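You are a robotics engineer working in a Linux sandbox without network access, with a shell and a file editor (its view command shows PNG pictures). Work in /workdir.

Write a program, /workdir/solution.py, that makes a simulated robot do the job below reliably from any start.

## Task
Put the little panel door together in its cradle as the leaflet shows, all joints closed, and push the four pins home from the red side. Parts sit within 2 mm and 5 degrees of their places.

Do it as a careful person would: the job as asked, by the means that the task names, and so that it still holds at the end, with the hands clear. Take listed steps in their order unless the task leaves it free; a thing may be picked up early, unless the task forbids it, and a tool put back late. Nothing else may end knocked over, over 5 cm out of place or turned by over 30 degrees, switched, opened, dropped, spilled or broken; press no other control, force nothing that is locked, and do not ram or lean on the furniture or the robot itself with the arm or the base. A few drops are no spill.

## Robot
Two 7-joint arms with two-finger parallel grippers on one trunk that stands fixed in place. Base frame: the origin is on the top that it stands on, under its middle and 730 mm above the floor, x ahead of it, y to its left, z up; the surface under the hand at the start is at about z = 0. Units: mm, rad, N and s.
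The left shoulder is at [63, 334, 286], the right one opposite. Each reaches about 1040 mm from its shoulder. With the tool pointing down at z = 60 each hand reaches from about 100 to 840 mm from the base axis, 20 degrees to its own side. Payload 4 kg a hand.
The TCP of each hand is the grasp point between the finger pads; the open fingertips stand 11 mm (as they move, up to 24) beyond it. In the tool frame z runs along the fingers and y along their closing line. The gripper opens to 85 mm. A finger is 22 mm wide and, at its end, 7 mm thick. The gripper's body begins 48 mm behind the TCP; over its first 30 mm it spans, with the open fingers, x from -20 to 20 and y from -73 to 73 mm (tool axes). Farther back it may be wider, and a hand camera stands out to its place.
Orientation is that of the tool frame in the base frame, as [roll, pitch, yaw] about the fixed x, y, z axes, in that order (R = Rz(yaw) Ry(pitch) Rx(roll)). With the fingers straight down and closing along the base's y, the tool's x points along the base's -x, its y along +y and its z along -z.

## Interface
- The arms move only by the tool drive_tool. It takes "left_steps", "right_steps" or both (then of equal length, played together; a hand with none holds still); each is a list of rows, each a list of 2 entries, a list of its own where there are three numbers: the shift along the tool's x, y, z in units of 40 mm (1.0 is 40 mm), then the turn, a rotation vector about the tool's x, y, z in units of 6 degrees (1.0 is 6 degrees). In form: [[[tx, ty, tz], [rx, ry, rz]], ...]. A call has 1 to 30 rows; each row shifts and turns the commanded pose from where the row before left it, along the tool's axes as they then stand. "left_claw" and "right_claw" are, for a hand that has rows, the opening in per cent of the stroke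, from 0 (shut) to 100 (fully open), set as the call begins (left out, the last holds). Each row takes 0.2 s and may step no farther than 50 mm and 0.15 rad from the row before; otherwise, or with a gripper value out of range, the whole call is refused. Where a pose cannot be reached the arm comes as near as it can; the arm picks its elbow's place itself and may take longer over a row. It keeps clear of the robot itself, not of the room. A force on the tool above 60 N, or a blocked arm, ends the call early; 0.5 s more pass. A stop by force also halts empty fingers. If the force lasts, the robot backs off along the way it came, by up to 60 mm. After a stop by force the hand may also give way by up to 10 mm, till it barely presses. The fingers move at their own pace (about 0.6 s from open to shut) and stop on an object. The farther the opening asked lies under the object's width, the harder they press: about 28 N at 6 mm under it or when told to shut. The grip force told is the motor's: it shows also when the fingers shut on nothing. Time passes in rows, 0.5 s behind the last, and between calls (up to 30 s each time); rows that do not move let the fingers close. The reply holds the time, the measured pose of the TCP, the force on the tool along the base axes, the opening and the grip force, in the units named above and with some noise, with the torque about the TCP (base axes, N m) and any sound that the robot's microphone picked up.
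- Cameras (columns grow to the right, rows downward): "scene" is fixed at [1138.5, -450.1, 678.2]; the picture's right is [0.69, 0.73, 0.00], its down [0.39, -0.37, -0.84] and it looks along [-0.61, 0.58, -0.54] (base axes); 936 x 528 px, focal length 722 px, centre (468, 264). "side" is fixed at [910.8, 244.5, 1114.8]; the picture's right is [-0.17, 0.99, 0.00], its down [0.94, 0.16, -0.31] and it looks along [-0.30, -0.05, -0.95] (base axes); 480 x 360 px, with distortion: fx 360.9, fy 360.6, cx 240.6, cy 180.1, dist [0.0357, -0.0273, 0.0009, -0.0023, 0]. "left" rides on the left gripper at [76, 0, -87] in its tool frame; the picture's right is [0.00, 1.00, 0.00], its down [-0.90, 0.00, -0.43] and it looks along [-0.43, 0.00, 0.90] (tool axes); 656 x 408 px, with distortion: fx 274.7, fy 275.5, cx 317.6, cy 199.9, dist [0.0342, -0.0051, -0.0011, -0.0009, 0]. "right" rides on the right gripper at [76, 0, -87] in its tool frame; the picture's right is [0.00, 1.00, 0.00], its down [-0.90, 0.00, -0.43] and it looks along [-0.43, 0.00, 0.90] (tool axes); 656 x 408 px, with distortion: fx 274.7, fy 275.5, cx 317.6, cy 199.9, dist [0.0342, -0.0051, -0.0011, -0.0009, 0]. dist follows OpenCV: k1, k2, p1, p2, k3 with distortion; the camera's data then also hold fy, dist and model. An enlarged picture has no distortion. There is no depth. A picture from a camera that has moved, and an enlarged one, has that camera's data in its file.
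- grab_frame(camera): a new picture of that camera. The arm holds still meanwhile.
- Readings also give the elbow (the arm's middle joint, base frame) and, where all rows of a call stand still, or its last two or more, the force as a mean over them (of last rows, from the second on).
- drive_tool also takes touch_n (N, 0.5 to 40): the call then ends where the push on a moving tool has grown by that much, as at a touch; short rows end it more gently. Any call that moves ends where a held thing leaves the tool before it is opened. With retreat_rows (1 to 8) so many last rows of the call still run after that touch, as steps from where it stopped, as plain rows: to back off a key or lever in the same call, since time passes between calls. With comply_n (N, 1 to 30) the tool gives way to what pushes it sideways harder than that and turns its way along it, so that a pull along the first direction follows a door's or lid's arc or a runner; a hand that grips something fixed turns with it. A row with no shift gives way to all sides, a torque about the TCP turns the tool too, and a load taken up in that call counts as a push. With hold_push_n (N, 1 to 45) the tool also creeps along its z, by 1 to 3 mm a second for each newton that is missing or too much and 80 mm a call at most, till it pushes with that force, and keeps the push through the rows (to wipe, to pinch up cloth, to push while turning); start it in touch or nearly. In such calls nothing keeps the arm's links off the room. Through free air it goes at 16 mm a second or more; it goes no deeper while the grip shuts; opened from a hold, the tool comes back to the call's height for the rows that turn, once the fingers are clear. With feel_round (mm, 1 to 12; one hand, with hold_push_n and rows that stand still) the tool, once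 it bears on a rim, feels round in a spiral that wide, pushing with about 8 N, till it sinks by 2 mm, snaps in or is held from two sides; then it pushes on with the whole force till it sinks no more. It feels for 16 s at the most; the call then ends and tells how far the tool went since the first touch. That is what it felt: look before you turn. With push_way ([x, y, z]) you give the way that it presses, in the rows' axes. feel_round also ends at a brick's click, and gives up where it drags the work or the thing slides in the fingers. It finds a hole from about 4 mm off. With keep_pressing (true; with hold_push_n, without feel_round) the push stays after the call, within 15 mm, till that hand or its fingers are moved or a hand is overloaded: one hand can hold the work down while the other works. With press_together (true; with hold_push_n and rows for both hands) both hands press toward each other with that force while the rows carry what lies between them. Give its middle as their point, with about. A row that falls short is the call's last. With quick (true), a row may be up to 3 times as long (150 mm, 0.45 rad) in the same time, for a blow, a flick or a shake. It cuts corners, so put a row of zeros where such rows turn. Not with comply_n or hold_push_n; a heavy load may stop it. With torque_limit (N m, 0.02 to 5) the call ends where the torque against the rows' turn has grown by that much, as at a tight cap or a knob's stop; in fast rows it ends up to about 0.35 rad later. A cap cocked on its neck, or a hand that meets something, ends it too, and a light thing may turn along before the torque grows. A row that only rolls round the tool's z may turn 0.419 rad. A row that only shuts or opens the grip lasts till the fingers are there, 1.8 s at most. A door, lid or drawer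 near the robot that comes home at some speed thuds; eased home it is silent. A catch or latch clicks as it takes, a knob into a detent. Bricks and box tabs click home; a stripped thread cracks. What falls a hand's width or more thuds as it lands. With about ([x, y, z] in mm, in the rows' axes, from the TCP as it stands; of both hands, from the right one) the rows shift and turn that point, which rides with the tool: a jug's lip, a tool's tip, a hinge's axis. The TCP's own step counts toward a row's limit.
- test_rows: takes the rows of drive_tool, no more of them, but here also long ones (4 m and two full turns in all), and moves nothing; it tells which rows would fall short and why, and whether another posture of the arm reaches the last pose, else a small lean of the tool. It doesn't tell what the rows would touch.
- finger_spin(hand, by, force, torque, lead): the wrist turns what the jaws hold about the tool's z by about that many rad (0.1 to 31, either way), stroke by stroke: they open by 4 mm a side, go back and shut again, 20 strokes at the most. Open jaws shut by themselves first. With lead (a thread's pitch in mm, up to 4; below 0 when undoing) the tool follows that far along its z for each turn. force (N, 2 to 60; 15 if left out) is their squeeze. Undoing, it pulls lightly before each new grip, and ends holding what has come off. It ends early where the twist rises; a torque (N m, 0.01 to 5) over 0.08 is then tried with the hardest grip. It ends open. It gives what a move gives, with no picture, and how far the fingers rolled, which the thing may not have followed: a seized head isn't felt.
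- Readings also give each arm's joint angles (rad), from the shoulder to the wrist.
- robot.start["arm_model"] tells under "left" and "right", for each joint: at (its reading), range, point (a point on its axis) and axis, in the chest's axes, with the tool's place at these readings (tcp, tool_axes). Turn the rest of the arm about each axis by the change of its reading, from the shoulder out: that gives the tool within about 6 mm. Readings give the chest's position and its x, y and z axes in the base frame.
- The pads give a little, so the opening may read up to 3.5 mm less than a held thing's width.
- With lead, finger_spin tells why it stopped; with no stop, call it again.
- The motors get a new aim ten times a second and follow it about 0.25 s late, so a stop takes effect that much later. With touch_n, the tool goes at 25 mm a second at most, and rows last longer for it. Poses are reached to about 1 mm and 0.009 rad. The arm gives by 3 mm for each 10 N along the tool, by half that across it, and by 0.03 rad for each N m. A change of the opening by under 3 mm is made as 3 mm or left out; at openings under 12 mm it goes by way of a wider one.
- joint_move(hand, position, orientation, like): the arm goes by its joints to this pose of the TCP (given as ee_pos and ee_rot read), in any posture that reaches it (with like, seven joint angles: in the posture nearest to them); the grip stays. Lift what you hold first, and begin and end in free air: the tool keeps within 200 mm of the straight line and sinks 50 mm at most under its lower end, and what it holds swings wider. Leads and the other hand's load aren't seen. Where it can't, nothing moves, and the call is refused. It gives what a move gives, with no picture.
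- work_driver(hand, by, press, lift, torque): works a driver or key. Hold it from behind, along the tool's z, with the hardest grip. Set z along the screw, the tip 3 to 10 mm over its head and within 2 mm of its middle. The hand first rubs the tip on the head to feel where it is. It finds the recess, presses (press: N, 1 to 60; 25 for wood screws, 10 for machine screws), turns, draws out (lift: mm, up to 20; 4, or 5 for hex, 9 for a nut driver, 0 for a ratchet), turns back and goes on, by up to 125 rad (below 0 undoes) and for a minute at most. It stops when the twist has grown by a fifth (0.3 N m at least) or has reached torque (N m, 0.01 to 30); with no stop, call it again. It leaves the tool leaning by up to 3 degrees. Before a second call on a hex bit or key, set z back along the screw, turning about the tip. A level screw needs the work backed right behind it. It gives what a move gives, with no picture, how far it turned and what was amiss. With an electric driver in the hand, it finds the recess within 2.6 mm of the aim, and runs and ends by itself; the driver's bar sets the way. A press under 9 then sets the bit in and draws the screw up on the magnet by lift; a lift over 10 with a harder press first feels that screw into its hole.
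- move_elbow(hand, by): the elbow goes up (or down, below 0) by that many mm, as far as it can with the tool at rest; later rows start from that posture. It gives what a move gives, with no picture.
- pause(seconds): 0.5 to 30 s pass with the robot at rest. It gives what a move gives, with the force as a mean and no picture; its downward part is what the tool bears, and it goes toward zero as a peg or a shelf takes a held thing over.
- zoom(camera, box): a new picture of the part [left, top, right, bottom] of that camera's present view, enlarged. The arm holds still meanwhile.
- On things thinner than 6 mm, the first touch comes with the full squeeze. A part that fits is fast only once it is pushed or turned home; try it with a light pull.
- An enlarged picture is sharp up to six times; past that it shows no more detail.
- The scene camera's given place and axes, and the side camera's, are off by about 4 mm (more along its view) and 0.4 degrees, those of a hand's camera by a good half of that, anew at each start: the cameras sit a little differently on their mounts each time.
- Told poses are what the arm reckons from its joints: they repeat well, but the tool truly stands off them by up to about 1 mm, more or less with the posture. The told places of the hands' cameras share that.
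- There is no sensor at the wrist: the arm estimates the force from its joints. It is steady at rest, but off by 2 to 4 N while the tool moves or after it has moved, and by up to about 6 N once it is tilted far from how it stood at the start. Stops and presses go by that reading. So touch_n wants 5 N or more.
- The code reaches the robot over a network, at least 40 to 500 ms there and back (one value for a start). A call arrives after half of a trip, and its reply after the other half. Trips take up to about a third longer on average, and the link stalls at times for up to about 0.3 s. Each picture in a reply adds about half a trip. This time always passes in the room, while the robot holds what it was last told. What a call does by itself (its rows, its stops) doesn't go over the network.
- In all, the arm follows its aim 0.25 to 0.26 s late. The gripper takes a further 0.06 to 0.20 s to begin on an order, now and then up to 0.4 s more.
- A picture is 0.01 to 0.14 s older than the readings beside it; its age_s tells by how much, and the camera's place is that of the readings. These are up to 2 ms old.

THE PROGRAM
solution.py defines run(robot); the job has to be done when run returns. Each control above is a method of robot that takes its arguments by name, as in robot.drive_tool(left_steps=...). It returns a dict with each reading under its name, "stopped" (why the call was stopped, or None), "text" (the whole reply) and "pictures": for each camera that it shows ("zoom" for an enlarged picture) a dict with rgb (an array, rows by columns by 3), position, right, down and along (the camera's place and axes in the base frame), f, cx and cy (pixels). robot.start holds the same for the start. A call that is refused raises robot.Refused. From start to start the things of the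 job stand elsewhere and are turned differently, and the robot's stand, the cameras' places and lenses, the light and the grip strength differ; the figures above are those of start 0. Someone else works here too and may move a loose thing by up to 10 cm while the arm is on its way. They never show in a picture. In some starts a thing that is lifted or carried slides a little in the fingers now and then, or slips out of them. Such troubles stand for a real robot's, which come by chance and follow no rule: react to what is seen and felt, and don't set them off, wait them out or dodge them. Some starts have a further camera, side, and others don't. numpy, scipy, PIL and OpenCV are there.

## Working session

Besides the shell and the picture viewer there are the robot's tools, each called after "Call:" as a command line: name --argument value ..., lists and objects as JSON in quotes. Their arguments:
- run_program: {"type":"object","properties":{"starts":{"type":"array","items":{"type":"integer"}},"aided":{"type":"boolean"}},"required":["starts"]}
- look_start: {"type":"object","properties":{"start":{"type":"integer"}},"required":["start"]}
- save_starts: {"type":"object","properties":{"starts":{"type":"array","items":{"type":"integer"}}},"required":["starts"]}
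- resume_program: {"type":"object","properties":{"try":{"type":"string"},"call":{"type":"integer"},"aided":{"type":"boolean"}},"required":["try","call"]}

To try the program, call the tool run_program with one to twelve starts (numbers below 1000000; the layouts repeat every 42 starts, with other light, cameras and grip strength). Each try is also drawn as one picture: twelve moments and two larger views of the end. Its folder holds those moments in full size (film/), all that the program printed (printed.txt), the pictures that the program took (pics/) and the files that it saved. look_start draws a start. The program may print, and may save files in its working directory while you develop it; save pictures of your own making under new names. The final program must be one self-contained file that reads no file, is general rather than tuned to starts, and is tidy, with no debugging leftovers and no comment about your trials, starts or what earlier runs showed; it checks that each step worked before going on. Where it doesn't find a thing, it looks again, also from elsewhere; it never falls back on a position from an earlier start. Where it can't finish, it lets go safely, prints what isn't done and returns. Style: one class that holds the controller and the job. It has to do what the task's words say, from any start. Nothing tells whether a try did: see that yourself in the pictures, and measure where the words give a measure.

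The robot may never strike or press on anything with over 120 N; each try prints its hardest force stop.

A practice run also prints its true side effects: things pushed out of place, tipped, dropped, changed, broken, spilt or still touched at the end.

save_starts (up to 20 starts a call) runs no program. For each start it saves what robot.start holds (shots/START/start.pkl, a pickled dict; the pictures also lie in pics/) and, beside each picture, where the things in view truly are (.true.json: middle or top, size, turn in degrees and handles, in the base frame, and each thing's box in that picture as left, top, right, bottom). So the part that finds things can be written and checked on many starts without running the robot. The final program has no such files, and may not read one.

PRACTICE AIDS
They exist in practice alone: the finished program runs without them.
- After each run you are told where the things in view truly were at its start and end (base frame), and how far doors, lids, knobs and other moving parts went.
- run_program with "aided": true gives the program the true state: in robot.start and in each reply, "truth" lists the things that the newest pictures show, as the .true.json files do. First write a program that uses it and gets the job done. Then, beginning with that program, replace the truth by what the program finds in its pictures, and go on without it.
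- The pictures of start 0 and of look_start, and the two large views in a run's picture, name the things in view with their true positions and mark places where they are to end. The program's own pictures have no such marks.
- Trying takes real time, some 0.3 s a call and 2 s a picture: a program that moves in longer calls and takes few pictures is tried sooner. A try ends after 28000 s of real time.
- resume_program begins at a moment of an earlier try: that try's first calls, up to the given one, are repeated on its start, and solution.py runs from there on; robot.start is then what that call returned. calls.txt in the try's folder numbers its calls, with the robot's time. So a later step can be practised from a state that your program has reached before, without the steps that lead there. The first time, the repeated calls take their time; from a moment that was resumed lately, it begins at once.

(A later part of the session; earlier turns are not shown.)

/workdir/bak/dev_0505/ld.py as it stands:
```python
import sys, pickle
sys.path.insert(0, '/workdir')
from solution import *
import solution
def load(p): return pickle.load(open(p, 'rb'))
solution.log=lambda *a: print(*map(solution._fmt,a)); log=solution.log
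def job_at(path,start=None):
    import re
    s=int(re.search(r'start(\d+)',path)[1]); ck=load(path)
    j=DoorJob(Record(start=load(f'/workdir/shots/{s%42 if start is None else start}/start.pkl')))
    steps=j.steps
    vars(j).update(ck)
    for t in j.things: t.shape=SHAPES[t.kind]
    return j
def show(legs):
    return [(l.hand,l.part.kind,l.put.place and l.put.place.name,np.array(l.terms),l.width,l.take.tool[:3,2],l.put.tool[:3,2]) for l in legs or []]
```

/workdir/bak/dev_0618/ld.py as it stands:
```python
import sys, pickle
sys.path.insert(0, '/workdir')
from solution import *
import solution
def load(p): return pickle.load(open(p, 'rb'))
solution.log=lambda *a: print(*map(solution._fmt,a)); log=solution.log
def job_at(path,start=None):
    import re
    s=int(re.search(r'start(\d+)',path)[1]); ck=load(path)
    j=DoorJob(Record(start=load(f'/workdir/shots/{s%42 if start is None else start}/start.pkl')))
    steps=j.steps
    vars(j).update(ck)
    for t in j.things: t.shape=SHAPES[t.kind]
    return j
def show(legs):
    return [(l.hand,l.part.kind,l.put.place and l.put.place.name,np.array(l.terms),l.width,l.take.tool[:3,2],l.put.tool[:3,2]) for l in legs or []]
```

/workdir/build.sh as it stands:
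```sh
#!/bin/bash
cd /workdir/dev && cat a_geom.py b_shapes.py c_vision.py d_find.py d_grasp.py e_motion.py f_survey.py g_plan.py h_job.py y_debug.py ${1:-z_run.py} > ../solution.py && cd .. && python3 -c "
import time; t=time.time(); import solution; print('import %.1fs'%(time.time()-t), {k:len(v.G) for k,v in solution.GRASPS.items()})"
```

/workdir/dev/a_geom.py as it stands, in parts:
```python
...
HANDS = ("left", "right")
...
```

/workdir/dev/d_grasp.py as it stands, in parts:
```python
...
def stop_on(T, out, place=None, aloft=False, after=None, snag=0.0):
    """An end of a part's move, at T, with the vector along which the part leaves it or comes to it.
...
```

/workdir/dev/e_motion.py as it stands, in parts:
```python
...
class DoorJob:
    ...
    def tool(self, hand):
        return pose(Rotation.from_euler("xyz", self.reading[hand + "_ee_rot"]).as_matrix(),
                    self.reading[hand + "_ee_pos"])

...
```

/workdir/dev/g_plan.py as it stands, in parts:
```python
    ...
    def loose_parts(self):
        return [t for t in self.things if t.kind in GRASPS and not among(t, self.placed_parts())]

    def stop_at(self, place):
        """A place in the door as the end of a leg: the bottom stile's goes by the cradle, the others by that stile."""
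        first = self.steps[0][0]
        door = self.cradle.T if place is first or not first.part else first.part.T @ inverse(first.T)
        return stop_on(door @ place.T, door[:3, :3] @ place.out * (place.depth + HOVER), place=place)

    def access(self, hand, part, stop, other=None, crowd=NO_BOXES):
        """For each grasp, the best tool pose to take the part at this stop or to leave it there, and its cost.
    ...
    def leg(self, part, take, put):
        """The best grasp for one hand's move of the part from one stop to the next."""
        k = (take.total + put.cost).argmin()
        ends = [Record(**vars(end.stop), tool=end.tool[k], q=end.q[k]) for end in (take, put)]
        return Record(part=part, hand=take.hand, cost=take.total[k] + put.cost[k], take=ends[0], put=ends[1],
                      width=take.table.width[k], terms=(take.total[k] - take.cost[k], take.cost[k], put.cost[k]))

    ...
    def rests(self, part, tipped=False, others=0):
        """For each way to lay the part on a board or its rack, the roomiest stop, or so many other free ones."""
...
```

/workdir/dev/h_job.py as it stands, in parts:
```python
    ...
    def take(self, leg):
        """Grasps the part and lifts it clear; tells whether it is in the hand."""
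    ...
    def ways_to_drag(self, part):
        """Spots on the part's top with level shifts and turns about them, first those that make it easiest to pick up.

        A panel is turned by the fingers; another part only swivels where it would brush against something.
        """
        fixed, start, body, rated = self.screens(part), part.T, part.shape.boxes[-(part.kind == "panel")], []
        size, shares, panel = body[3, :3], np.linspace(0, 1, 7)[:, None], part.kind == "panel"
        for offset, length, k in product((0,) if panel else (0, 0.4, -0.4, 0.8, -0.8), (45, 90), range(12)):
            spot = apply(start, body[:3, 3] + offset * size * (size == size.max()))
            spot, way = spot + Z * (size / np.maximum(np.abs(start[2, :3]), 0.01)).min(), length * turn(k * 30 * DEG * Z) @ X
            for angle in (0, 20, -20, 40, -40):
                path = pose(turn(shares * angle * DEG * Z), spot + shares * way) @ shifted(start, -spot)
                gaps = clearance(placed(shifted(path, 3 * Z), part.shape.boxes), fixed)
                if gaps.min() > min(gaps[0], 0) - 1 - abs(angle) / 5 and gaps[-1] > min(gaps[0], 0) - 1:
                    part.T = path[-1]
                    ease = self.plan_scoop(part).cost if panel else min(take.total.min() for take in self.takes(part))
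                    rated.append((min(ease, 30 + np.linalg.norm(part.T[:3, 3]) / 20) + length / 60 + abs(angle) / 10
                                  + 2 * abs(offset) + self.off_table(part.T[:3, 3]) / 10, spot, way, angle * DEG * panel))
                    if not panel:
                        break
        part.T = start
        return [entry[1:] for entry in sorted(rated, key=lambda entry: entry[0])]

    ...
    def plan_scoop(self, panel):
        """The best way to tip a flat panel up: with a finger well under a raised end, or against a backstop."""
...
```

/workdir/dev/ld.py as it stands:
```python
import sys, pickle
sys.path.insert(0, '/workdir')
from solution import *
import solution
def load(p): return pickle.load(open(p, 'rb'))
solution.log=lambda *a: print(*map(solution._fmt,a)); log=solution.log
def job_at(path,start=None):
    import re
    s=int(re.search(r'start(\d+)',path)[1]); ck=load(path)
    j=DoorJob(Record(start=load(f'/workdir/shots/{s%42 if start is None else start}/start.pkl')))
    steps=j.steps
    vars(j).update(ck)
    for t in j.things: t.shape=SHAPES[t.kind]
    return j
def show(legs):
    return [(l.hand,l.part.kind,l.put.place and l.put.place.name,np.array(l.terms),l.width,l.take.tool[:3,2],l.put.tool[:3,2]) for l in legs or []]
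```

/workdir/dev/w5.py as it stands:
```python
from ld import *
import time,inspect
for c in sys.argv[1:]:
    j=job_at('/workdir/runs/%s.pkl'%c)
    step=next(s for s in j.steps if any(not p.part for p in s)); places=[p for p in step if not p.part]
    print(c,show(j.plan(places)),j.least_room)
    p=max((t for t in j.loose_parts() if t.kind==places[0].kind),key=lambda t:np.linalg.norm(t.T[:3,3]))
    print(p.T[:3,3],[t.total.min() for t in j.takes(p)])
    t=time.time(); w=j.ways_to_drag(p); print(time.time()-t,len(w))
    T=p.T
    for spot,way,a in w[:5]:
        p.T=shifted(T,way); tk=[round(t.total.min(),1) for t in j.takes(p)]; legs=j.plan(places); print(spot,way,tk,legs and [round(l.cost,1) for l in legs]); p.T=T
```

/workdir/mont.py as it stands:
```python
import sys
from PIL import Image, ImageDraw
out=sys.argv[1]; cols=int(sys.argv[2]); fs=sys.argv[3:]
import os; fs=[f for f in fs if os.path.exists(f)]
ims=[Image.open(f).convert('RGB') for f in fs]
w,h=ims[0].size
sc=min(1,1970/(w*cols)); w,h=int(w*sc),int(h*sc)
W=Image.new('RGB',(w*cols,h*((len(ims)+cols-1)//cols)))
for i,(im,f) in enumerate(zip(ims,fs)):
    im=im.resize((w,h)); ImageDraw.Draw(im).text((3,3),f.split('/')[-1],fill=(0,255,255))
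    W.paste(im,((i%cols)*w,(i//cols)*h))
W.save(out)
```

```bash
cd /workdir/dev; cat > w6.py <<'EOF'
from ld import *
j=job_at('/workdir/runs/%s.pkl'%sys.argv[1])
step=next(s for s in j.steps if any(not p.part for p in s)); places=[p for p in step if not p.part]
p=max((t for t in j.loose_parts() if t.kind==places[0].kind),key=lambda t:np.linalg.norm(t.T[:3,3]))
j.least_room=-1.5
print([q.name for q in places], p.T.round(2))
def desc(a):
    k=np.nonzero(np.isfinite(a.cost))[0]; G=a.table.G[k]
    return len(k), sorted(set((int(w),int(round(np.degrees(np.arctan2(g[1,2] if w!=18 else g[0,2],g[2,2]))))) for w,g in zip(a.table.width[k],G)))
takes=j.takes(p)
for t in takes: print('take',t.hand,desc(t))
puts=[j.access(h,p,j.stop_at(places[0])) for h in HANDS]
for t in puts: print('put',t.hand,desc(t), t.total.min())
for args in ((),(True,),(False,4),(True,4)):
    rs=list(j.rests(p,*args)); a=[np.isfinite(j.leg(p,takes[0],j.access('left',p,r,takes[0])).cost) for r in rs]
    b=[any(np.isfinite(j.leg(p,j.access(u.hand,p,stop_on(r.after,r.out),u),u).cost) for u in puts) for r in rs]
    print(args,len(rs),sum(a),sum(b),sum(np.array(a)&b))
EOF
python3 w6.py 026_start8/ck_308
```

```text
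['first end rail'] [[ -0.79   0.19  -0.59 784.32]
 [ -0.55   0.21   0.81 437.48]
 [  0.28   0.96  -0.07  17.48]
 [  0.     0.     0.     1.  ]]
take left (10, [(19, 30), (36, -150)])
take right (0, [])
put left (338, [(18, -165), (18, -150), (18, 0), (18, 15), (18, 30), (18, 45), (18, 60), (19, -45), (19, -30), (19, -15), (19, 0), (19, 15), (36, -165), (36, -150), (36, -45), (36, -30), (36, -15), (36, 0)]) 0.028106672643167064
put right (222, [(18, -165), (18, -150), (19, -60), (19, -45), (19, -30), (19, -15), (36, -60), (36, -45), (36, -30), (36, -15)]) 0.030758542607187838
() 64 0 17 0
(True,) 16 0 4 0
(False, 4) 222 0 66 0
(True, 4) 36 0 8 0
```

```bash
cd /workdir && python3 - <<'EOF'
p='dev/h_job.py'; s=open(p).read()
s=s.replace('''                    ease = self.plan_scoop(part).cost if panel else min(take.total.min() for take in self.takes(part))
''','''                    ease = self.plan_scoop(part).cost if panel else min(
                        take.total[take.tool[:, 2, 2] < -0.62].min(initial=np.inf) for take in self.takes(part))
''')
open(p,'w').write(s)
EOF
./build.sh; cd dev; python3 w5.py 026_start8/ck_269 026_start8/ck_308 018_start5/ck_243
```

```text
import 1.8s {'stile': 752, 'end rail': 1092, 'centre rail': 546, 'panel': 104, 'pin': 712}
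026_start8/ck_269 [] -1.5
[790.31 441.42  17.6 ] [inf, inf]
2.190061330795288 71
[779.86 462.53  25.29] [ 22.5  -38.97   0.  ] [inf, inf] None
[769.41 483.63  23.8 ] [ 22.5  -38.97   0.  ] [inf, inf] None
[790.31 441.42  26.78] [-38.97  22.5    0.  ] [inf, inf] None
[779.86 462.53  25.29] [-38.97  22.5    0.  ] [inf, inf] None
[769.41 483.63  23.8 ] [-38.97  22.5    0.  ] [inf, inf] None
026_start8/ck_308 [] -1.5
[784.32 437.48  17.48] [5.200724180824323, inf]
2.2570607662200928 65
[770.49 456.54  25.31] [-38.97  22.5    0.  ] [3.1, inf] None
[756.66 475.6   23.77] [-38.97  22.5    0.  ] [3.1, inf] None
[770.49 456.54  25.31] [-77.94  45.     0.  ] [1.2, inf] [7.5, 3.7]
[784.32 437.48  26.86] [-77.94  45.     0.  ] [1.2, inf] [7.5, 3.7]
[756.66 475.6   23.77] [-77.94  45.     0.  ] [1.2, inf] [7.5, 3.7]
018_start5/ck_243 [] -1.5
[663.16 402.87  15.14] [inf, inf]
2.750413656234741 70
[663.16 402.87  24.76] [ 0. 45.  0.] [5.7, inf] [6.5]
[663.16 402.87  24.76] [ 0. 90.  0.] [4.6, inf] [5.4]
[663.13 379.27  24.87] [ 0. 45.  0.] [5.7, inf] [6.5]
[663.18 426.47  24.66] [ 0. 45.  0.] [5.7, inf] [6.5]
[663.18 426.47  24.66] [ 0. 90.  0.] [4.6, inf] [5.4]
```

Call:
run_program --starts '[5,7,8,10,14,22,11,12,13,15,16,17]' --aided true

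```text
start 5: the program ran to its end; ended at 1009 s after 610 calls; force stops 0; side effects: none; picture: runs/028_start5/film.png
truly, at the start (base frame, mm): door cradle middle [460.0, 130.0, 32.0], turned 90.0 degrees; oak stile middle [469.0, -76.0, 27.0], turned -12.0 degrees; oak stile middle [500.0, -160.0, 27.0], turned 180.0 degrees; drawbore pin middle [547.0, -204.0, 16.0], turned 11.0 degrees; drawbore pin middle [384.0, -203.0, 16.0], turned -7.0 degrees; drawbore pin middle [662.0, -118.0, 26.0], turned 70.0 degrees; drawbore pin middle [487.0, -210.0, 17.0], turned -56.0 degrees; oak end rail middle [449.0, 651.0, 9.0], turned -29.0 degrees; oak centre rail middle [665.0, 402.0, 15.0], turned 180.0 degrees; oak end rail middle [354.0, 552.0, 18.0], turned -27.0 degrees; raised walnut panel middle [600.0, 395.0, 78.0], turned 90.0 degrees; raised walnut panel middle [505.0, 475.0, 78.0], turned 90.0 degrees; stile and pin board middle [500.0, -175.0, 18.0], turned 90.0 degrees; orange featherboard middle [266.0, -460.0, 7.0], turned -179.0 degrees; rail and panel board middle [500.0, 435.0, 25.0], turned 90.0 degrees; new featherboard middle [266.0, -555.0, 7.0], turned 176.0 degrees
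truly, at the end (base frame, mm): door cradle middle [460.0, 130.0, 32.0], turned 90.0 degrees; oak stile middle [460.0, 130.0, 57.0], turned -90.0 degrees; oak stile middle [460.0, 130.0, 211.0], turned -90.0 degrees; drawbore pin middle [471.0, 13.0, 205.0], turned 76.0 degrees; drawbore pin middle [472.0, 247.0, 63.0], turned -86.0 degrees; drawbore pin middle [472.0, 13.0, 63.0], turned 84.0 degrees; drawbore pin middle [471.0, 247.0, 205.0], turned 91.0 degrees; oak end rail middle [460.0, 248.0, 134.0], turned -90.0 degrees; oak centre rail middle [460.0, 131.0, 134.0], turned -90.0 degrees; oak end rail middle [460.0, 14.0, 134.0], turned 90.0 degrees; raised walnut panel middle [460.0, 189.0, 134.0], turned 90.0 degrees; raised walnut panel middle [460.0, 73.0, 134.0], turned 90.0 degrees; black star knob middle [365.0, -655.0, 14.0], turned -90.0 degrees; new featherboard middle [266.0, -555.0, 7.0], turned 176.0 degrees; rail and panel board middle [500.0, 435.0, 25.0], turned 90.0 degrees
The door is assembled and pinned.

start 7: the program ran to its end; ended at 1584 s after 717 calls; force stops 0; side effects: none; picture: runs/028_start7/film.png
truly, at the start (base frame, mm): door cradle middle [596.0, 179.0, 32.0], turned -100.0 degrees; oak stile middle [601.0, -143.0, 27.0], turned 179.0 degrees; oak stile middle [550.0, -110.0, 27.0], turned 180.0 degrees; drawbore pin middle [692.0, -181.0, 16.0], turned 6.0 degrees; drawbore pin middle [505.0, -256.0, 26.0], turned 16.0 degrees; drawbore pin middle [688.0, -226.0, 16.0], turned 80.0 degrees; drawbore pin middle [617.0, -257.0, 26.0], turned 77.0 degrees; oak end rail middle [363.0, 391.0, 52.0], turned 96.0 degrees; oak centre rail middle [560.0, 624.0, 15.0], turned -92.0 degrees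; oak end rail middle [405.0, 555.0, 18.0], turned 7.0 degrees; raised walnut panel middle [647.0, 447.0, 78.0], turned 88.0 degrees; raised walnut panel middle [555.0, 531.0, 78.0], turned 88.0 degrees; orange featherboard middle [316.0, -410.0, 7.0], turned -179.0 degrees; door leaflet middle [252.0, 209.0, 133.0], turned 93.0 degrees; stile and pin board middle [550.0, -125.0, 18.0], turned 90.0 degrees; new featherboard middle [316.0, -505.0, 7.0], turned 176.0 degrees
truly, at the end (base frame, mm): door cradle middle [596.0, 179.0, 32.0], turned -100.0 degrees; oak stile middle [596.0, 179.0, 57.0], turned 80.0 degrees; oak stile middle [596.0, 178.0, 211.0], turned -100.0 degrees; drawbore pin middle [606.0, 295.0, 205.0], turned -101.0 degrees; drawbore pin middle [606.0, 296.0, 63.0], turned 78.0 degrees; drawbore pin middle [564.0, 65.0, 205.0], turned 66.0 degrees; drawbore pin middle [564.0, 66.0, 63.0], turned -105.0 degrees; oak end rail middle [575.0, 64.0, 134.0], turned 80.0 degrees; oak centre rail middle [596.0, 179.0, 134.0], turned 80.0 degrees; oak end rail middle [617.0, 294.0, 134.0], turned -101.0 degrees; raised walnut panel middle [585.0, 121.0, 134.0], turned -100.0 degrees; raised walnut panel middle [606.0, 236.0, 134.0], turned -100.0 degrees; black star knob middle [415.0, -605.0, 14.0], turned -90.0 degrees; new featherboard middle [316.0, -505.0, 7.0], turned 176.0 degrees; rail and panel board middle [549.0, 492.0, 25.0], turned 88.0 degrees
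The door is assembled and pinned.

start 8: the program ran to its end; ended at 1277 s after 722 calls; force stops 0; side effects: none; picture: runs/028_start8/film.png
truly, at the start (base frame, mm): door cradle middle [523.0, 98.0, 32.0], turned -81.0 degrees; oak stile middle [287.0, -17.0, 27.0], turned -46.0 degrees; oak stile middle [311.0, -113.0, 27.0], turned 135.0 degrees; drawbore pin middle [370.0, -216.0, 16.0], turned -121.0 degrees; drawbore pin middle [106.0, -89.0, 12.0], turned -144.0 degrees; drawbore pin middle [392.0, -131.0, 16.0], turned 128.0 degrees; drawbore pin middle [323.0, -302.0, 16.0], turned -39.0 degrees; oak end rail middle [848.0, 346.0, 18.0], turned 168.0 degrees; oak centre rail middle [699.0, 219.0, 18.0], turned -71.0 degrees; oak end rail middle [611.0, 360.0, 18.0], turned 126.0 degrees; raised walnut panel middle [799.0, 200.0, 78.0], turned 51.0 degrees; raised walnut panel middle [777.0, 322.0, 78.0], turned 51.0 degrees; door leaflet middle [326.0, 319.0, 133.0], turned 48.0 degrees; stile and pin board middle [301.0, -124.0, 18.0], turned 45.0 degrees
truly, at the end (base frame, mm): door cradle middle [523.0, 98.0, 32.0], turned -81.0 degrees; oak stile middle [523.0, 99.0, 57.0], turned -81.0 degrees; oak stile middle [523.0, 99.0, 211.0], turned 99.0 degrees; drawbore pin middle [530.0, -19.0, 63.0], turned -81.0 degrees; drawbore pin middle [494.0, 212.0, 205.0], turned -80.0 degrees; drawbore pin middle [530.0, -19.0, 205.0], turned -82.0 degrees; drawbore pin middle [494.0, 213.0, 63.0], turned -83.0 degrees; oak end rail middle [505.0, 214.0, 134.0], turned -81.0 degrees; oak centre rail middle [523.0, 99.0, 134.0], turned 99.0 degrees; oak end rail middle [541.0, -17.0, 134.0], turned 99.0 degrees; raised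 walnut panel middle [532.0, 41.0, 134.0], turned -81.0 degrees; raised walnut panel middle [514.0, 157.0, 134.0], turned -81.0 degrees; door leaflet middle [326.0, 319.0, 133.0], turned 48.0 degrees
The door is assembled and pinned.

start 10: the program crashed; ended at 80 s after 29 calls; force stops 0; side effects: none; picture: runs/028_start10/film.png
truly, at the start (base frame, mm): door cradle middle [535.0, 181.0, 32.0], turned 48.0 degrees; oak stile middle [554.0, -40.0, 27.0], turned 178.0 degrees; oak stile middle [552.0, -110.0, 27.0], turned 178.0 degrees; drawbore pin middle [560.0, -250.0, 17.0], turned 9.0 degrees; drawbore pin middle [411.0, -155.0, 16.0], turned -148.0 degrees; drawbore pin middle [674.0, -75.0, 17.0], turned 105.0 degrees; drawbore pin middle [588.0, -166.0, 16.0], turned 87.0 degrees; oak end rail middle [712.0, 491.0, 18.0], turned -175.0 degrees; oak centre rail middle [556.0, 399.0, 18.0], turned -64.0 degrees; oak end rail middle [431.0, 537.0, 18.0], turned 175.0 degrees; raised walnut panel middle [666.0, 440.0, 78.0], turned 86.0 degrees; raised walnut panel middle [577.0, 527.0, 78.0], turned 86.0 degrees; door leaflet middle [261.0, 235.0, 133.0], turned 92.0 degrees; rail and panel board middle [569.0, 487.0, 25.0], turned 86.0 degrees; stile and pin board middle [552.0, -125.0, 18.0], turned 88.0 degrees
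truly, at the end (base frame, mm): door cradle middle [535.0, 181.0, 32.0], turned 48.0 degrees; oak stile middle [554.0, -40.0, 27.0], turned 178.0 degrees; oak stile middle [552.0, -110.0, 27.0], turned 178.0 degrees; drawbore pin middle [560.0, -250.0, 17.0], turned 9.0 degrees; drawbore pin middle [411.0, -155.0, 16.0], turned -148.0 degrees; drawbore pin middle [674.0, -75.0, 17.0], turned 105.0 degrees; drawbore pin middle [588.0, -166.0, 16.0], turned 87.0 degrees; oak end rail middle [712.0, 491.0, 18.0], turned -175.0 degrees; oak centre rail middle [556.0, 399.0, 18.0], turned -64.0 degrees; oak end rail middle [431.0, 537.0, 18.0], turned 175.0 degrees; raised walnut panel middle [666.0, 440.0, 78.0], turned 86.0 degrees; raised walnut panel middle [577.0, 527.0, 78.0], turned 86.0 degrees; black star knob middle [415.0, -605.0, 14.0], turned -90.0 degrees; new featherboard middle [316.0, -505.0, 7.0], turned 176.0 degrees
Stopped: cannot find the stile board. Not done: bottom stile, centre rail, first end rail, second end rail, first panel, second panel, top stile, first lower pin, second lower pin, first upper pin, second upper pin
Traceback (most recent call last):
  File "solution.py", line 2458, in run
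    job.look("left", job.cradle.T[:3, 3] + 120 * Z, 200, 400); log("END", job.reading["time"], truths(job)); job.park("left"); spy(job, "end")
                     ^^^^^^^^^^^^
AttributeError: 'NoneType' object has no attribute 'T'

start 14: the program ran to its end; ended at 1137 s after 627 calls; force stops 0; side effects: none; picture: runs/028_start14/film.png
truly, at the start (base frame, mm): door cradle middle [510.0, 280.0, 32.0], turned 90.0 degrees; oak stile middle [602.0, 107.0, 9.0], turned 178.0 degrees; oak stile middle [568.0, -21.0, 27.0], turned 178.0 degrees; drawbore pin middle [643.0, -63.0, 16.0], turned -88.0 degrees; drawbore pin middle [438.0, -151.0, 16.0], turned 115.0 degrees; drawbore pin middle [632.0, -144.0, 16.0], turned 82.0 degrees; drawbore pin middle [717.0, 18.0, 16.0], turned -105.0 degrees; oak end rail middle [713.0, 577.0, 18.0], turned -156.0 degrees; oak centre rail middle [426.0, 552.0, 32.0], turned -40.0 degrees; oak end rail middle [349.0, 641.0, 14.0], turned 105.0 degrees; raised walnut panel middle [655.0, 621.0, 78.0], turned 99.0 degrees; raised walnut panel middle [549.0, 686.0, 78.0], turned 99.0 degrees; door leaflet middle [260.0, 246.0, 133.0], turned 91.0 degrees; rail and panel board middle [550.0, 646.0, 25.0], turned 99.0 degrees; stile and pin board middle [567.0, -36.0, 18.0], turned 88.0 degrees; orange featherboard middle [316.0, -310.0, 7.0], turned -179.0 degrees
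truly, at the end (base frame, mm): door cradle middle [510.0, 280.0, 32.0], turned 90.0 degrees; oak stile middle [510.0, 280.0, 57.0], turned -90.0 degrees; oak stile middle [509.0, 280.0, 211.0], turned -90.0 degrees; drawbore pin middle [521.0, 163.0, 63.0], turned 90.0 degrees; drawbore pin middle [521.0, 163.0, 205.0], turned 86.0 degrees; drawbore pin middle [521.0, 397.0, 205.0], turned 91.0 degrees; drawbore pin middle [521.0, 397.0, 63.0], turned 89.0 degrees; oak end rail middle [510.0, 397.0, 134.0], turned -91.0 degrees; oak centre rail middle [510.0, 280.0, 134.0], turned -90.0 degrees; oak end rail middle [509.0, 163.0, 134.0], turned 90.0 degrees; raised walnut panel middle [509.0, 339.0, 134.0], turned 90.0 degrees; raised walnut panel middle [509.0, 222.0, 134.0], turned 90.0 degrees; black star knob middle [415.0, -505.0, 14.0], turned -90.0 degrees; rail and panel board middle [550.0, 646.0, 25.0], turned 99.0 degrees
The door is assembled and pinned.

start 22: the program ran to its end; ended at 1397 s after 666 calls; force stops 0; side effects: none; picture: runs/028_start22/film.png
truly, at the start (base frame, mm): door cradle middle [495.0, 9.0, 32.0], turned -39.0 degrees; oak stile middle [286.0, -129.0, 27.0], turned 135.0 degrees; oak stile middle [237.0, -179.0, 27.0], turned 135.0 degrees; drawbore pin middle [156.0, -279.0, 16.0], turned -102.0 degrees; drawbore pin middle [323.0, -32.0, 8.0], turned 54.0 degrees; drawbore pin middle [271.0, -277.0, 16.0], turned -169.0 degrees; drawbore pin middle [42.0, -231.0, 8.0], turned -144.0 degrees; oak end rail middle [764.0, 171.0, 18.0], turned -171.0 degrees; oak centre rail middle [708.0, 217.0, 42.0], turned -39.0 degrees; oak end rail middle [644.0, 170.0, 27.0], turned -94.0 degrees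; raised walnut panel middle [679.0, 118.0, 78.0], turned 41.0 degrees; raised walnut panel middle [676.0, 242.0, 78.0], turned 41.0 degrees; stile and pin board middle [227.0, -190.0, 18.0], turned 45.0 degrees
truly, at the end (base frame, mm): door cradle middle [495.0, 9.0, 32.0], turned -39.0 degrees; oak stile middle [495.0, 10.0, 57.0], turned 141.0 degrees; oak stile middle [495.0, 10.0, 211.0], turned 141.0 degrees; drawbore pin middle [397.0, 75.0, 205.0], turned -41.0 degrees; drawbore pin middle [397.0, 75.0, 63.0], turned -40.0 degrees; drawbore pin middle [578.0, -73.0, 63.0], turned -41.0 degrees; drawbore pin middle [579.0, -73.0, 205.0], turned -25.0 degrees; oak end rail middle [405.0, 84.0, 134.0], turned -39.0 degrees; oak centre rail middle [495.0, 10.0, 134.0], turned 141.0 degrees; oak end rail middle [586.0, -64.0, 134.0], turned 141.0 degrees; raised walnut panel middle [540.0, -27.0, 134.0], turned -39.0 degrees; raised walnut panel middle [449.0, 47.0, 134.0], turned 141.0 degrees
The door is assembled and pinned.

start 11: the program ran to its end; ended at 1570 s after 793 calls; force stops 0; side effects: none; picture: runs/028_start11/film.png
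truly, at the start (base frame, mm): door cradle middle [536.0, 232.0, 32.0], turned -173.0 degrees; oak stile middle [559.0, -62.0, 27.0], turned 177.0 degrees; oak stile middle [555.0, -132.0, 27.0], turned 177.0 degrees; drawbore pin middle [529.0, -14.0, 26.0], turned -2.0 degrees; drawbore pin middle [454.0, -11.0, 26.0], turned 151.0 degrees; drawbore pin middle [727.0, -111.0, 7.0], turned 7.0 degrees; drawbore pin middle [336.0, -59.0, 7.0], turned 162.0 degrees; oak end rail middle [398.0, 500.0, 18.0], turned -176.0 degrees; oak centre rail middle [609.0, 552.0, 18.0], turned 158.0 degrees; oak end rail middle [539.0, 591.0, 80.0], turned -156.0 degrees; raised walnut panel middle [641.0, 438.0, 78.0], turned 89.0 degrees; raised walnut panel middle [548.0, 519.0, 78.0], turned 89.0 degrees; rail and panel board middle [542.0, 479.0, 25.0], turned 89.0 degrees; door leaflet middle [263.0, 177.0, 133.0], turned 90.0 degrees; stile and pin board middle [555.0, -147.0, 18.0], turned 87.0 degrees
truly, at the end (base frame, mm): door cradle middle [536.0, 232.0, 32.0], turned -173.0 degrees; oak stile middle [536.0, 232.0, 57.0], turned 7.0 degrees; oak stile middle [537.0, 232.0, 211.0], turned -173.0 degrees; drawbore pin middle [652.0, 257.0, 63.0], turned 1.0 degrees; drawbore pin middle [419.0, 230.0, 63.0], turned 172.0 degrees; drawbore pin middle [419.0, 229.0, 205.0], turned -175.0 degrees; drawbore pin middle [336.0, -59.0, 7.0], turned 162.0 degrees; oak end rail middle [421.0, 218.0, 134.0], turned 7.0 degrees; oak centre rail middle [536.0, 232.0, 134.0], turned 7.0 degrees; oak end rail middle [653.0, 246.0, 134.0], turned -173.0 degrees; raised walnut panel middle [478.0, 225.0, 134.0], turned -173.0 degrees; raised walnut panel middle [595.0, 239.0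, 134.0], turned -173.0 degrees; black star knob middle [415.0, -605.0, 14.0], turned -90.0 degrees; new featherboard middle [316.0, -505.0, 7.0], turned 176.0 degrees; rail and panel board middle [542.0, 479.0, 25.0], turned 89.0 degrees
Stopped: cannot find the first upper pin. Not done: first upper pin

start 12: the program ran to its end; ended at 978 s after 506 calls; force stops 0; side effects: none; picture: runs/028_start12/film.png
truly, at the start (base frame, mm): door cradle middle [462.0, 2.0, 32.0], turned 52.0 degrees; oak stile middle [281.0, -153.0, 27.0], turned 140.0 degrees; oak stile middle [236.0, -206.0, 27.0], turned 140.0 degrees; drawbore pin middle [270.0, -100.0, 16.0], turned 75.0 degrees; drawbore pin middle [208.0, -340.0, 16.0], turned 16.0 degrees; drawbore pin middle [197.0, -18.0, 26.0], turned 166.0 degrees; drawbore pin middle [239.0, -75.0, 16.0], turned 174.0 degrees; oak end rail middle [637.0, 201.0, 18.0], turned 145.0 degrees; oak centre rail middle [705.0, 321.0, 18.0], turned -51.0 degrees; oak end rail middle [549.0, 321.0, 15.0], turned -47.0 degrees; raised walnut panel middle [740.0, 137.0, 78.0], turned 43.0 degrees; raised walnut panel middle [733.0, 261.0, 78.0], turned 43.0 degrees; door leaflet middle [294.0, 270.0, 133.0], turned 47.0 degrees; stile and pin board middle [227.0, -218.0, 18.0], turned 50.0 degrees; rail and panel board middle [700.0, 238.0, 25.0], turned 43.0 degrees
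truly, at the end (base frame, mm): door cradle middle [462.0, 2.0, 32.0], turned 52.0 degrees; oak stile middle [462.0, 3.0, 57.0], turned 52.0 degrees; oak stile middle [462.0, 3.0, 211.0], turned -128.0 degrees; drawbore pin middle [399.0, -95.0, 205.0], turned 52.0 degrees; drawbore pin middle [543.0, 88.0, 205.0], turned 52.0 degrees; drawbore pin middle [399.0, -96.0, 63.0], turned -130.0 degrees; drawbore pin middle [543.0, 88.0, 63.0], turned 52.0 degrees; oak end rail middle [390.0, -89.0, 134.0], turned 52.0 degrees; oak centre rail middle [462.0, 3.0, 134.0], turned 52.0 degrees; oak end rail middle [534.0, 95.0, 134.0], turned -128.0 degrees; raised walnut panel middle [498.0, 49.0, 134.0], turned 52.0 degrees; raised walnut panel middle [426.0, -43.0, 134.0], turned 52.0 degrees
The door is assembled and pinned.

start 13: the program ran to its end; ended at 943 s after 577 calls; force stops 0; side effects: none; picture: runs/028_start13/film.png
truly, at the start (base frame, mm): door cradle middle [583.0, 179.0, 32.0], turned 111.0 degrees; oak stile middle [563.0, -49.0, 27.0], turned -178.0 degrees; oak stile middle [566.0, -119.0, 27.0], turned -178.0 degrees; drawbore pin middle [435.0, -193.0, 16.0], turned 2.0 degrees; drawbore pin middle [677.0, -236.0, 16.0], turned 92.0 degrees; drawbore pin middle [483.0, -188.0, 16.0], turned 105.0 degrees; drawbore pin middle [408.0, -226.0, 26.0], turned 29.0 degrees; oak end rail middle [547.0, 453.0, 27.0], turned 82.0 degrees; oak centre rail middle [430.0, 427.0, 33.0], turned 57.0 degrees; oak end rail middle [332.0, 548.0, 10.0], turned 86.0 degrees; raised walnut panel middle [662.0, 473.0, 78.0], turned 95.0 degrees; raised walnut panel middle [559.0, 543.0, 78.0], turned 95.0 degrees; door leaflet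 middle [254.0, 221.0, 133.0], turned 85.0 degrees; rail and panel board middle [558.0, 503.0, 25.0], turned 95.0 degrees; stile and pin board middle [566.0, -134.0, 18.0], turned 92.0 degrees
truly, at the end (base frame, mm): door cradle middle [583.0, 179.0, 32.0], turned 111.0 degrees; oak stile middle [583.0, 179.0, 57.0], turned 111.0 degrees; oak stile middle [583.0, 178.0, 211.0], turned -69.0 degrees; drawbore pin middle [553.0, 292.0, 63.0], turned 110.0 degrees; drawbore pin middle [552.0, 292.0, 205.0], turned -82.0 degrees; drawbore pin middle [635.0, 72.0, 205.0], turned 110.0 degrees; drawbore pin middle [635.0, 73.0, 63.0], turned 112.0 degrees; oak end rail middle [542.0, 288.0, 134.0], turned -70.0 degrees; oak centre rail middle [583.0, 178.0, 134.0], turned 110.0 degrees; oak end rail middle [624.0, 69.0, 134.0], turned 110.0 degrees; raised walnut panel middle [563.0, 233.0, 134.0], turned 111.0 degrees; raised walnut panel middle [604.0, 123.0, 134.0], turned 111.0 degrees; black star knob middle [415.0, -605.0, 14.0], turned -90.0 degrees; new featherboard middle [316.0, -505.0, 7.0], turned 176.0 degrees; rail and panel board middle [558.0, 503.0, 25.0], turned 95.0 degrees
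The door is assembled and pinned.

start 15: the program ran to its end; ended at 1022 s after 583 calls; force stops 0; side effects: none; picture: runs/028_start15/film.png
truly, at the start (base frame, mm): door cradle middle [510.0, 180.0, 32.0], turned 90.0 degrees; oak stile middle [539.0, -33.0, 27.0], turned -177.0 degrees; oak stile middle [543.0, -103.0, 27.0], turned -177.0 degrees; drawbore pin middle [621.0, -157.0, 16.0], turned -81.0 degrees; drawbore pin middle [540.0, -69.0, 16.0], turned -69.0 degrees; drawbore pin middle [445.0, -9.0, 16.0], turned 106.0 degrees; drawbore pin middle [665.0, -245.0, 26.0], turned -64.0 degrees; oak end rail middle [605.0, 597.0, 18.0], turned -104.0 degrees; oak centre rail middle [498.0, 609.0, 18.0], turned -179.0 degrees; oak end rail middle [401.0, 420.0, 18.0], turned 7.0 degrees; raised walnut panel middle [650.0, 445.0, 78.0], turned 90.0 degrees; raised walnut panel middle [555.0, 525.0, 78.0], turned 90.0 degrees; door leaflet middle [260.0, 196.0, 133.0], turned 90.0 degrees; stile and pin board middle [544.0, -118.0, 18.0], turned 93.0 degrees; orange featherboard middle [316.0, -410.0, 7.0], turned -179.0 degrees; rail and panel board middle [550.0, 485.0, 25.0], turned 90.0 degrees
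truly, at the end (base frame, mm): door cradle middle [508.0, 180.0, 32.0], turned 89.0 degrees; oak stile middle [509.0, 181.0, 57.0], turned -91.0 degrees; oak stile middle [508.0, 181.0, 211.0], turned 89.0 degrees; drawbore pin middle [521.0, 298.0, 205.0], turned 91.0 degrees; drawbore pin middle [521.0, 298.0, 63.0], turned 92.0 degrees; drawbore pin middle [518.0, 64.0, 205.0], turned -77.0 degrees; drawbore pin middle [519.0, 64.0, 63.0], turned -89.0 degrees; oak end rail middle [510.0, 298.0, 134.0], turned -91.0 degrees; oak centre rail middle [508.0, 181.0, 134.0], turned 89.0 degrees; oak end rail middle [507.0, 64.0, 134.0], turned 89.0 degrees; raised walnut panel middle [509.0, 240.0, 134.0], turned 89.0 degrees; raised walnut panel middle [508.0, 123.0, 134.0], turned 89.0 degrees; black star knob middle [415.0, -605.0, 14.0], turned -90.0 degrees; new featherboard middle [316.0, -505.0, 7.0], turned 176.0 degrees; rail and panel board middle [550.0, 485.0, 25.0], turned 90.0 degrees
The door is assembled and pinned.

start 16: the program ran to its end; ended at 1275 s after 734 calls; force stops 0; side effects: none; picture: runs/028_start16/film.png
truly, at the start (base frame, mm): door cradle middle [574.0, 162.0, 32.0], turned -5.0 degrees; oak stile middle [558.0, -79.0, 27.0], turned 176.0 degrees; oak stile middle [554.0, -149.0, 27.0], turned 176.0 degrees; drawbore pin middle [418.0, -191.0, 16.0], turned -135.0 degrees; drawbore pin middle [670.0, -37.0, 26.0], turned 156.0 degrees; drawbore pin middle [665.0, -186.0, 16.0], turned 77.0 degrees; drawbore pin middle [584.0, -213.0, 16.0], turned 113.0 degrees; oak end rail middle [700.0, 455.0, 18.0], turned -13.0 degrees; oak centre rail middle [409.0, 585.0, 18.0], turned -62.0 degrees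; oak end rail middle [501.0, 513.0, 18.0], turned -9.0 degrees; raised walnut panel middle [653.0, 439.0, 78.0], turned 93.0 degrees; raised walnut panel middle [554.0, 514.0, 78.0], turned 93.0 degrees; door leaflet middle [262.0, 117.0, 133.0], turned 90.0 degrees; stile and pin board middle [553.0, -164.0, 18.0], turned 86.0 degrees; rail and panel board middle [551.0, 474.0, 25.0], turned 93.0 degrees
truly, at the end (base frame, mm): door cradle middle [574.0, 162.0, 32.0], turned -5.0 degrees; oak stile middle [573.0, 162.0, 57.0], turned -5.0 degrees; oak stile middle [554.0, -149.0, 27.0], turned 176.0 degrees; drawbore pin middle [418.0, -191.0, 16.0], turned -135.0 degrees; drawbore pin middle [670.0, -37.0, 26.0], turned 156.0 degrees; drawbore pin middle [665.0, -186.0, 16.0], turned 77.0 degrees; drawbore pin middle [584.0, -213.0, 16.0], turned 113.0 degrees; oak end rail middle [690.0, 152.0, 134.0], turned 175.0 degrees; oak centre rail middle [574.0, 162.0, 134.0], turned 176.0 degrees; oak end rail middle [456.0, 171.0, 134.0], turned 175.0 degrees; raised walnut panel middle [542.0, 532.0, 87.0], turned 58.0 degrees; raised walnut panel middle [633.0, 157.0, 134.0], turned 175.0 degrees; black star knob middle [415.0, -605.0, 14.0], turned -90.0 degrees; new featherboard middle [316.0, -505.0, 7.0], turned 176.0 degrees; rail and panel board middle [551.0, 475.0, 25.0], turned 93.0 degrees
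Stopped: the first panel does not go in. Not done: first panel, top stile, first lower pin, second lower pin, first upper pin, second upper pin

start 17: the program ran to its end; ended at 1639 s after 884 calls; force stops 0; side effects: none; picture: runs/028_start17/film.png
truly, at the start (base frame, mm): door cradle middle [592.0, 175.0, 32.0], turned 127.0 degrees; oak stile middle [591.0, -88.0, 27.0], turned 4.0 degrees; oak stile middle [549.0, -125.0, 27.0], turned -177.0 degrees; drawbore pin middle [474.0, -259.0, 16.0], turned 78.0 degrees; drawbore pin middle [469.0, -29.0, 16.0], turned 116.0 degrees; drawbore pin middle [525.0, -46.0, 16.0], turned 19.0 degrees; drawbore pin middle [581.0, -26.0, 16.0], turned 155.0 degrees; oak end rail middle [397.0, 438.0, 15.0], turned 180.0 degrees; oak centre rail middle [504.0, 402.0, 18.0], turned 156.0 degrees; oak end rail middle [523.0, 617.0, 18.0], turned -179.0 degrees; raised walnut panel middle [666.0, 450.0, 78.0], turned 85.0 degrees; raised walnut panel middle [579.0, 538.0, 78.0], turned 85.0 degrees; stile and pin board middle [550.0, -140.0, 18.0], turned 93.0 degrees; door leaflet middle [284.0, 227.0, 133.0], turned 90.0 degrees; rail and panel board middle [570.0, 499.0, 25.0], turned 85.0 degrees; orange featherboard middle [316.0, -410.0, 7.0], turned -179.0 degrees
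truly, at the end (base frame, mm): door cradle middle [559.0, 150.0, 32.0], turned 111.0 degrees; oak stile middle [560.0, 150.0, 57.0], turned 110.0 degrees; oak stile middle [560.0, 150.0, 211.0], turned 111.0 degrees; drawbore pin middle [529.0, 263.0, 205.0], turned 124.0 degrees; drawbore pin middle [531.0, 263.0, 63.0], turned 108.0 degrees; drawbore pin middle [611.0, 44.0, 63.0], turned 111.0 degrees; drawbore pin middle [627.0, 71.0, 47.0], turned -89.0 degrees; oak end rail middle [519.0, 259.0, 134.0], turned -69.0 degrees; oak centre rail middle [560.0, 150.0, 134.0], turned -69.0 degrees; oak end rail middle [600.0, 40.0, 134.0], turned 111.0 degrees; raised walnut panel middle [580.0, 96.0, 134.0], turned 111.0 degrees; raised walnut panel middle [539.0, 205.0, 134.0], turned 110.0 degrees; black star knob middle [415.0, -605.0, 14.0], turned -90.0 degrees; new featherboard middle [316.0, -505.0, 7.0], turned 176.0 degrees; rail and panel board middle [569.0, 499.0, 25.0], turned 85.0 degrees
Stopped: cannot find the first upper pin. Not done: first upper pin
```

```bash
cd /workdir; head -12 runs/028_start10/log.txt; echo; head -8 runs/018_start10/log.txt; for s in 11 16 17; do echo == $s; grep -E "FAILED|SLIPPED|RETRY|TRUTH-OFF|STOPPED|gone|search|door found|PRESS|DRAG|SCOOP|scooped|found pin" runs/028_start$s/log.txt | cut -c1-120 | awk '!/search/ || ++n<7' | head -48; done
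```

```text
9 cradle left 0.80 14.53
9 leaflet left 0.53 7.25
9 rail board left 0.67 9.11
14 stile board right 0.63 5.67
21 stile board left None -inf
28 stile board right 0.44 6.29

9 cradle left 0.78 13.99
9 leaflet left 0.51 6.64
9 rail board left 0.67 9.23
14 leaflet right 0.32 1.21
14 stile board right 0.63 5.77
21 leaflet left 0.52 8.82
21 stile board left None -inf
28 stile board right 0.58 6.45
== 11
32 found pin [528.1 -15.2 27.4] 0.78 98.38 0.86
32 found pin [726.4 -112.2 8.1] 0.76 95.90 0.62
32 found pin [453.0 -12.1 27.4] 0.80 63.05 0.81
32 search right [553.6 -148.2 0.0] Counter({'rail': 3, 'panel': 2, 'pin': 1})
43 search right [557.2 -303.5 1.5] Counter({'rail': 3, 'panel': 2, 'pin': 1})
49 search right [362.9 -121.5 1.1] Counter({'rail': 3, 'panel': 2, 'pin': 1})
56 search right [742.8 -112.7 1.1] Counter({'rail': 3, 'panel': 2, 'pin': 1})
61 search left [548.6 69.3 0.7] Counter({'rail': 3, 'panel': 2, 'pin': 1})
146 TRUTH-OFF drawbore pin [336.0 -59.0 7.0] 162.00 90 127.70
473 TRUTH-OFF drawbore pin [423.0 402.0 17.0] -4.00 90 179.32
480 FAILED pin
480 search left [418.2 229.8 0.0] Counter({'pin': 2})
521 found pin [422.0 401.8 17.7] 0.86 76.57 0.53
== 16
33 found pin [418.5 -192.3 15.8] 0.77 108.62 0.62
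33 found pin [665.3 -186.4 15.5] 0.74 115.71 0.59
33 found pin [584.2 -214.0 16.5] 0.76 107.91 0.69
33 found pin [670.4 -37.7 25.8] 0.81 83.72 0.78
279 RETRY first panel
288 RETRY first panel
298 RETRY first panel
307 RETRY first panel
317 RETRY first panel
327 RETRY first panel
330 FAILED panel
341 RETRY first panel
351 RETRY first panel
360 RETRY first panel
370 RETRY first panel
379 RETRY first panel
388 RETRY first panel
391 FAILED panel
397 TRUTH-OFF raised walnut panel [555.0 516.0 78.0] 93.00 0 33.94
452 RETRY first panel
461 RETRY first panel
470 RETRY first panel
479 RETRY first panel
488 RETRY first panel
497 RETRY first panel
500 FAILED panel
510 RETRY first panel
519 RETRY first panel
528 RETRY first panel
537 RETRY first panel
546 RETRY first panel
555 RETRY first panel
558 FAILED panel
568 RETRY first panel
578 RETRY first panel
588 RETRY first panel
598 RETRY first panel
607 RETRY first panel
616 RETRY first panel
619 FAILED panel
625 TRUTH-OFF raised walnut panel [553.0 538.0 91.0] 93.00 43 32.92
629 FAILED panel
629 search left [554.6 523.6 0.0] Counter({'panel': 1})
639 search left [550.8 631.9 0.4] Counter({'panel': 1})
658 FAILED panel
670 FAILED panel
673 FAILED panel
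673 search left [652.6 435.7 0.0] Counter({'panel': 1})
== 17
32 found pin [468.8 -29.5 17.8] 0.70 115.38 0.66
32 found pin [473.6 -260.5 17.1] 0.71 105.98 0.68
32 found pin [580.2 -26.7 17.1] 0.76 121.90 0.67
32 found pin [523.6 -46.6 17.6] 0.76 106.85 0.49
381 STOPPED joint_move stopped (left hand): the held thing left the tool; the commanded pose is now the measured one
381 FAILED pin
381 SLIPPED pin [609.9 -45.1 210.1] 0.00
382 TRUTH-OFF drawbore pin [632.0 -74.0 17.0] -82.00 90 111.82
383 search right [609.9 -45.1 0.0] Counter({'pin': 1})
395 found pin [631.9 -74.9 17.3] 0.72 128.31 0.69
453 PRESS first lower pin left 0.95 [inf inf inf inf inf inf 1.2 inf 0.8 inf] [0.1 -0.5 -0.8]
465 FAILED pin
465 search left [672.3 89.5 0.0] Counter({'pin': 1})
466 TRUTH-OFF drawbore pin [672.0 88.0 63.0] 128.00 92 173.91
477 search left [556.3 83.2 1.1] Counter({'pin': 1})
484 search left [752.4 268.7 1.4] Counter({'pin': 1})
491 search right [740.0 -114.6 0.7] Counter({'pin': 1})
496 search left [562.5 274.9 1.4] Counter({'pin': 1})
633 TRUTH-OFF door cradle [586.0 170.0 32.0] 124.00 0 9.09
633 TRUTH-OFF oak stile [586.0 169.0 57.0] 124.00 0 9.56
633 TRUTH-OFF oak stile [586.0 169.0 211.0] 124.00 180 8.97
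633 TRUTH-OFF oak centre rail [586.0 170.0 134.0] -56.00 0 8.58
633 TRUTH-OFF oak end rail [652.0 73.0 134.0] 124.00 0 15.49
633 TRUTH-OFF raised walnut panel [618.0 122.0 134.0] 124.00 0 12.48
634 TRUTH-OFF raised walnut panel [619.0 122.0 134.0] 124.00 0 11.69
637 TRUTH-OFF door cradle [578.0 164.0 32.0] 120.00 0 10.87
637 TRUTH-OFF oak stile [578.0 163.0 57.0] 120.00 0 11.24
637 TRUTH-OFF oak stile [578.0 164.0 211.0] 120.00 180 10.04
637 TRUTH-OFF oak centre rail [578.0 164.0 134.0] -60.00 0 10.34
637 TRUTH-OFF oak end rail [637.0 63.0 134.0] 120.00 0 19.22
637 TRUTH-OFF raised walnut panel [607.0 114.0 134.0] 120.00 0 14.89
638 TRUTH-OFF oak stile [578.0 163.0 211.0] 120.00 180 10.66
638 TRUTH-OFF oak end rail [637.0 62.0 134.0] 120.00 0 19.79
640 TRUTH-OFF door cradle [573.0 159.0 32.0] 117.00 0 17.86
640 TRUTH-OFF oak stile [573.0 159.0 57.0] 117.00 0 17.59
640 TRUTH-OFF oak stile [573.0 159.0 211.0] 117.00 180 17.00
640 TRUTH-OFF oak centre rail [573.0 160.0 134.0] -63.00 0 16.68
640 TRUTH-OFF oak end rail [626.0 55.0 134.0] 117.00 0 32.76
640 TRUTH-OFF raised walnut panel [599.0 109.0 134.0] 117.00 0 24.29
640 TRUTH-OFF raised walnut panel [546.0 212.0 134.0] 117.00 0 9.37
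643 TRUTH-OFF door cradle [572.0 159.0 32.0] 117.00 0 18.66
643 TRUTH-OFF oak stile [572.0 159.0 57.0] 117.00 0 18.38
643 TRUTH-OFF oak stile [572.0 159.0 211.0] 117.00 180 17.77
643 TRUTH-OFF oak centre rail [572.0 159.0 134.0] -63.00 0 18.07
643 TRUTH-OFF oak end rail [624.0 54.0 134.0] 117.00 0 34.97
643 TRUTH-OFF raised walnut panel [598.0 108.0 134.0] 117.00 0 25.66
643 TRUTH-OFF raised walnut panel [546.0 211.0 134.0] 117.00 0 10.04
645 RETRY first lower pin
```

```bash
cd /workdir && awk '$1>=255 && $1<=300' runs/028_start16/log.txt | cut -c1-190; ls runs/028_start16/*_27*.jpg runs/028_start16/*_28*.jpg; cd runs/028_start16; python3 ../../mont.py /tmp/m.jpg 2 o_27*own.jpg o_27*far.jpg s_279*
```

```text
258 hover panel [-0.4 -0.2 -0.3][0.1 0.2 -0.1] 0.74 130.15 0.93
260     advance True 1.28 [0.9 0.3 0.7] 37.20
261 hover panel [0.3 0.2 -0.2][0.0 -0.1 0.0] 0.77 138.39 0.93
265     advance True 0.55 [0.4 0.2 0.9] 37.20
266 closed [0.2 0.0 -0.6][0.2 0.2 0.1] 14.00 [0.5 0.1 0.8]
271   door [-0.4 -0.6 -0.3][0.1 0.0 -0.1] (0.83 320.58) False
271   scene [0.4 0.5 0.4][-0.1 -0.0 0.1] 0.76 713.04
271   part [-2.0 -0.7 -0.3][-0.2 0.1 -0.0] ((0.81 130.30) (0.74 144.25))
271   room 19.15
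272     advance True 0.86 [-0.1 -0.3 -0.2] 14.00
274   door [0.1 0.0 -0.3][-0.0 0.0 -0.0] (0.84 328.98) False
274   scene [0.0 -0.1 0.4][-0.0 -0.0 -0.0] 0.76 745.09
274   part [0.3 -0.5 0.5][-0.1 -0.2 -0.0] ((0.80 133.83) (0.73 135.50))
278     advance True 7.68 [2.3 0.4 10.0] 14.00
279 RETRY first panel
282     advance True 0.46 [-0.9 0.5 -0.7] 14.00
284   door [-0.6 -0.0 -0.1][0.0 0.0 0.0] (0.84 328.49) False
284   scene [0.3 0.1 0.1][-0.0 -0.0 0.0] 0.73 745.00
284   part [-1.3 -0.1 0.3][0.2 3.1 -0.0] ((0.81 125.24) (0.74 139.70))
288     advance False 7.68 [-0.5 0.1 0.7] 14.00
288 RETRY first panel
291     advance True 0.71 [-0.4 0.1 -0.4] 14.00
293   door [0.0 0.1 -0.2][0.1 -0.0 -0.0] (0.83 334.35) False
293   scene [-0.2 -0.0 0.0][-0.0 -0.0 0.0] 0.73 744.83
293   part [-1.4 0.2 0.1][0.3 2.6 -0.0] ((0.80 118.99) (0.74 141.13))
297     advance True 6.76 [3.1 0.7 10.5] 14.00
298 RETRY first panel
runs/028_start16/o_271_far.jpg
runs/028_start16/o_271_own.jpg
runs/028_start16/o_274_far.jpg
runs/028_start16/o_274_own.jpg
runs/028_start16/o_284_far.jpg
runs/028_start16/o_284_own.jpg
runs/028_start16/s_279_first_panel.jpg
runs/028_start16/s_288_first_panel.jpg
```

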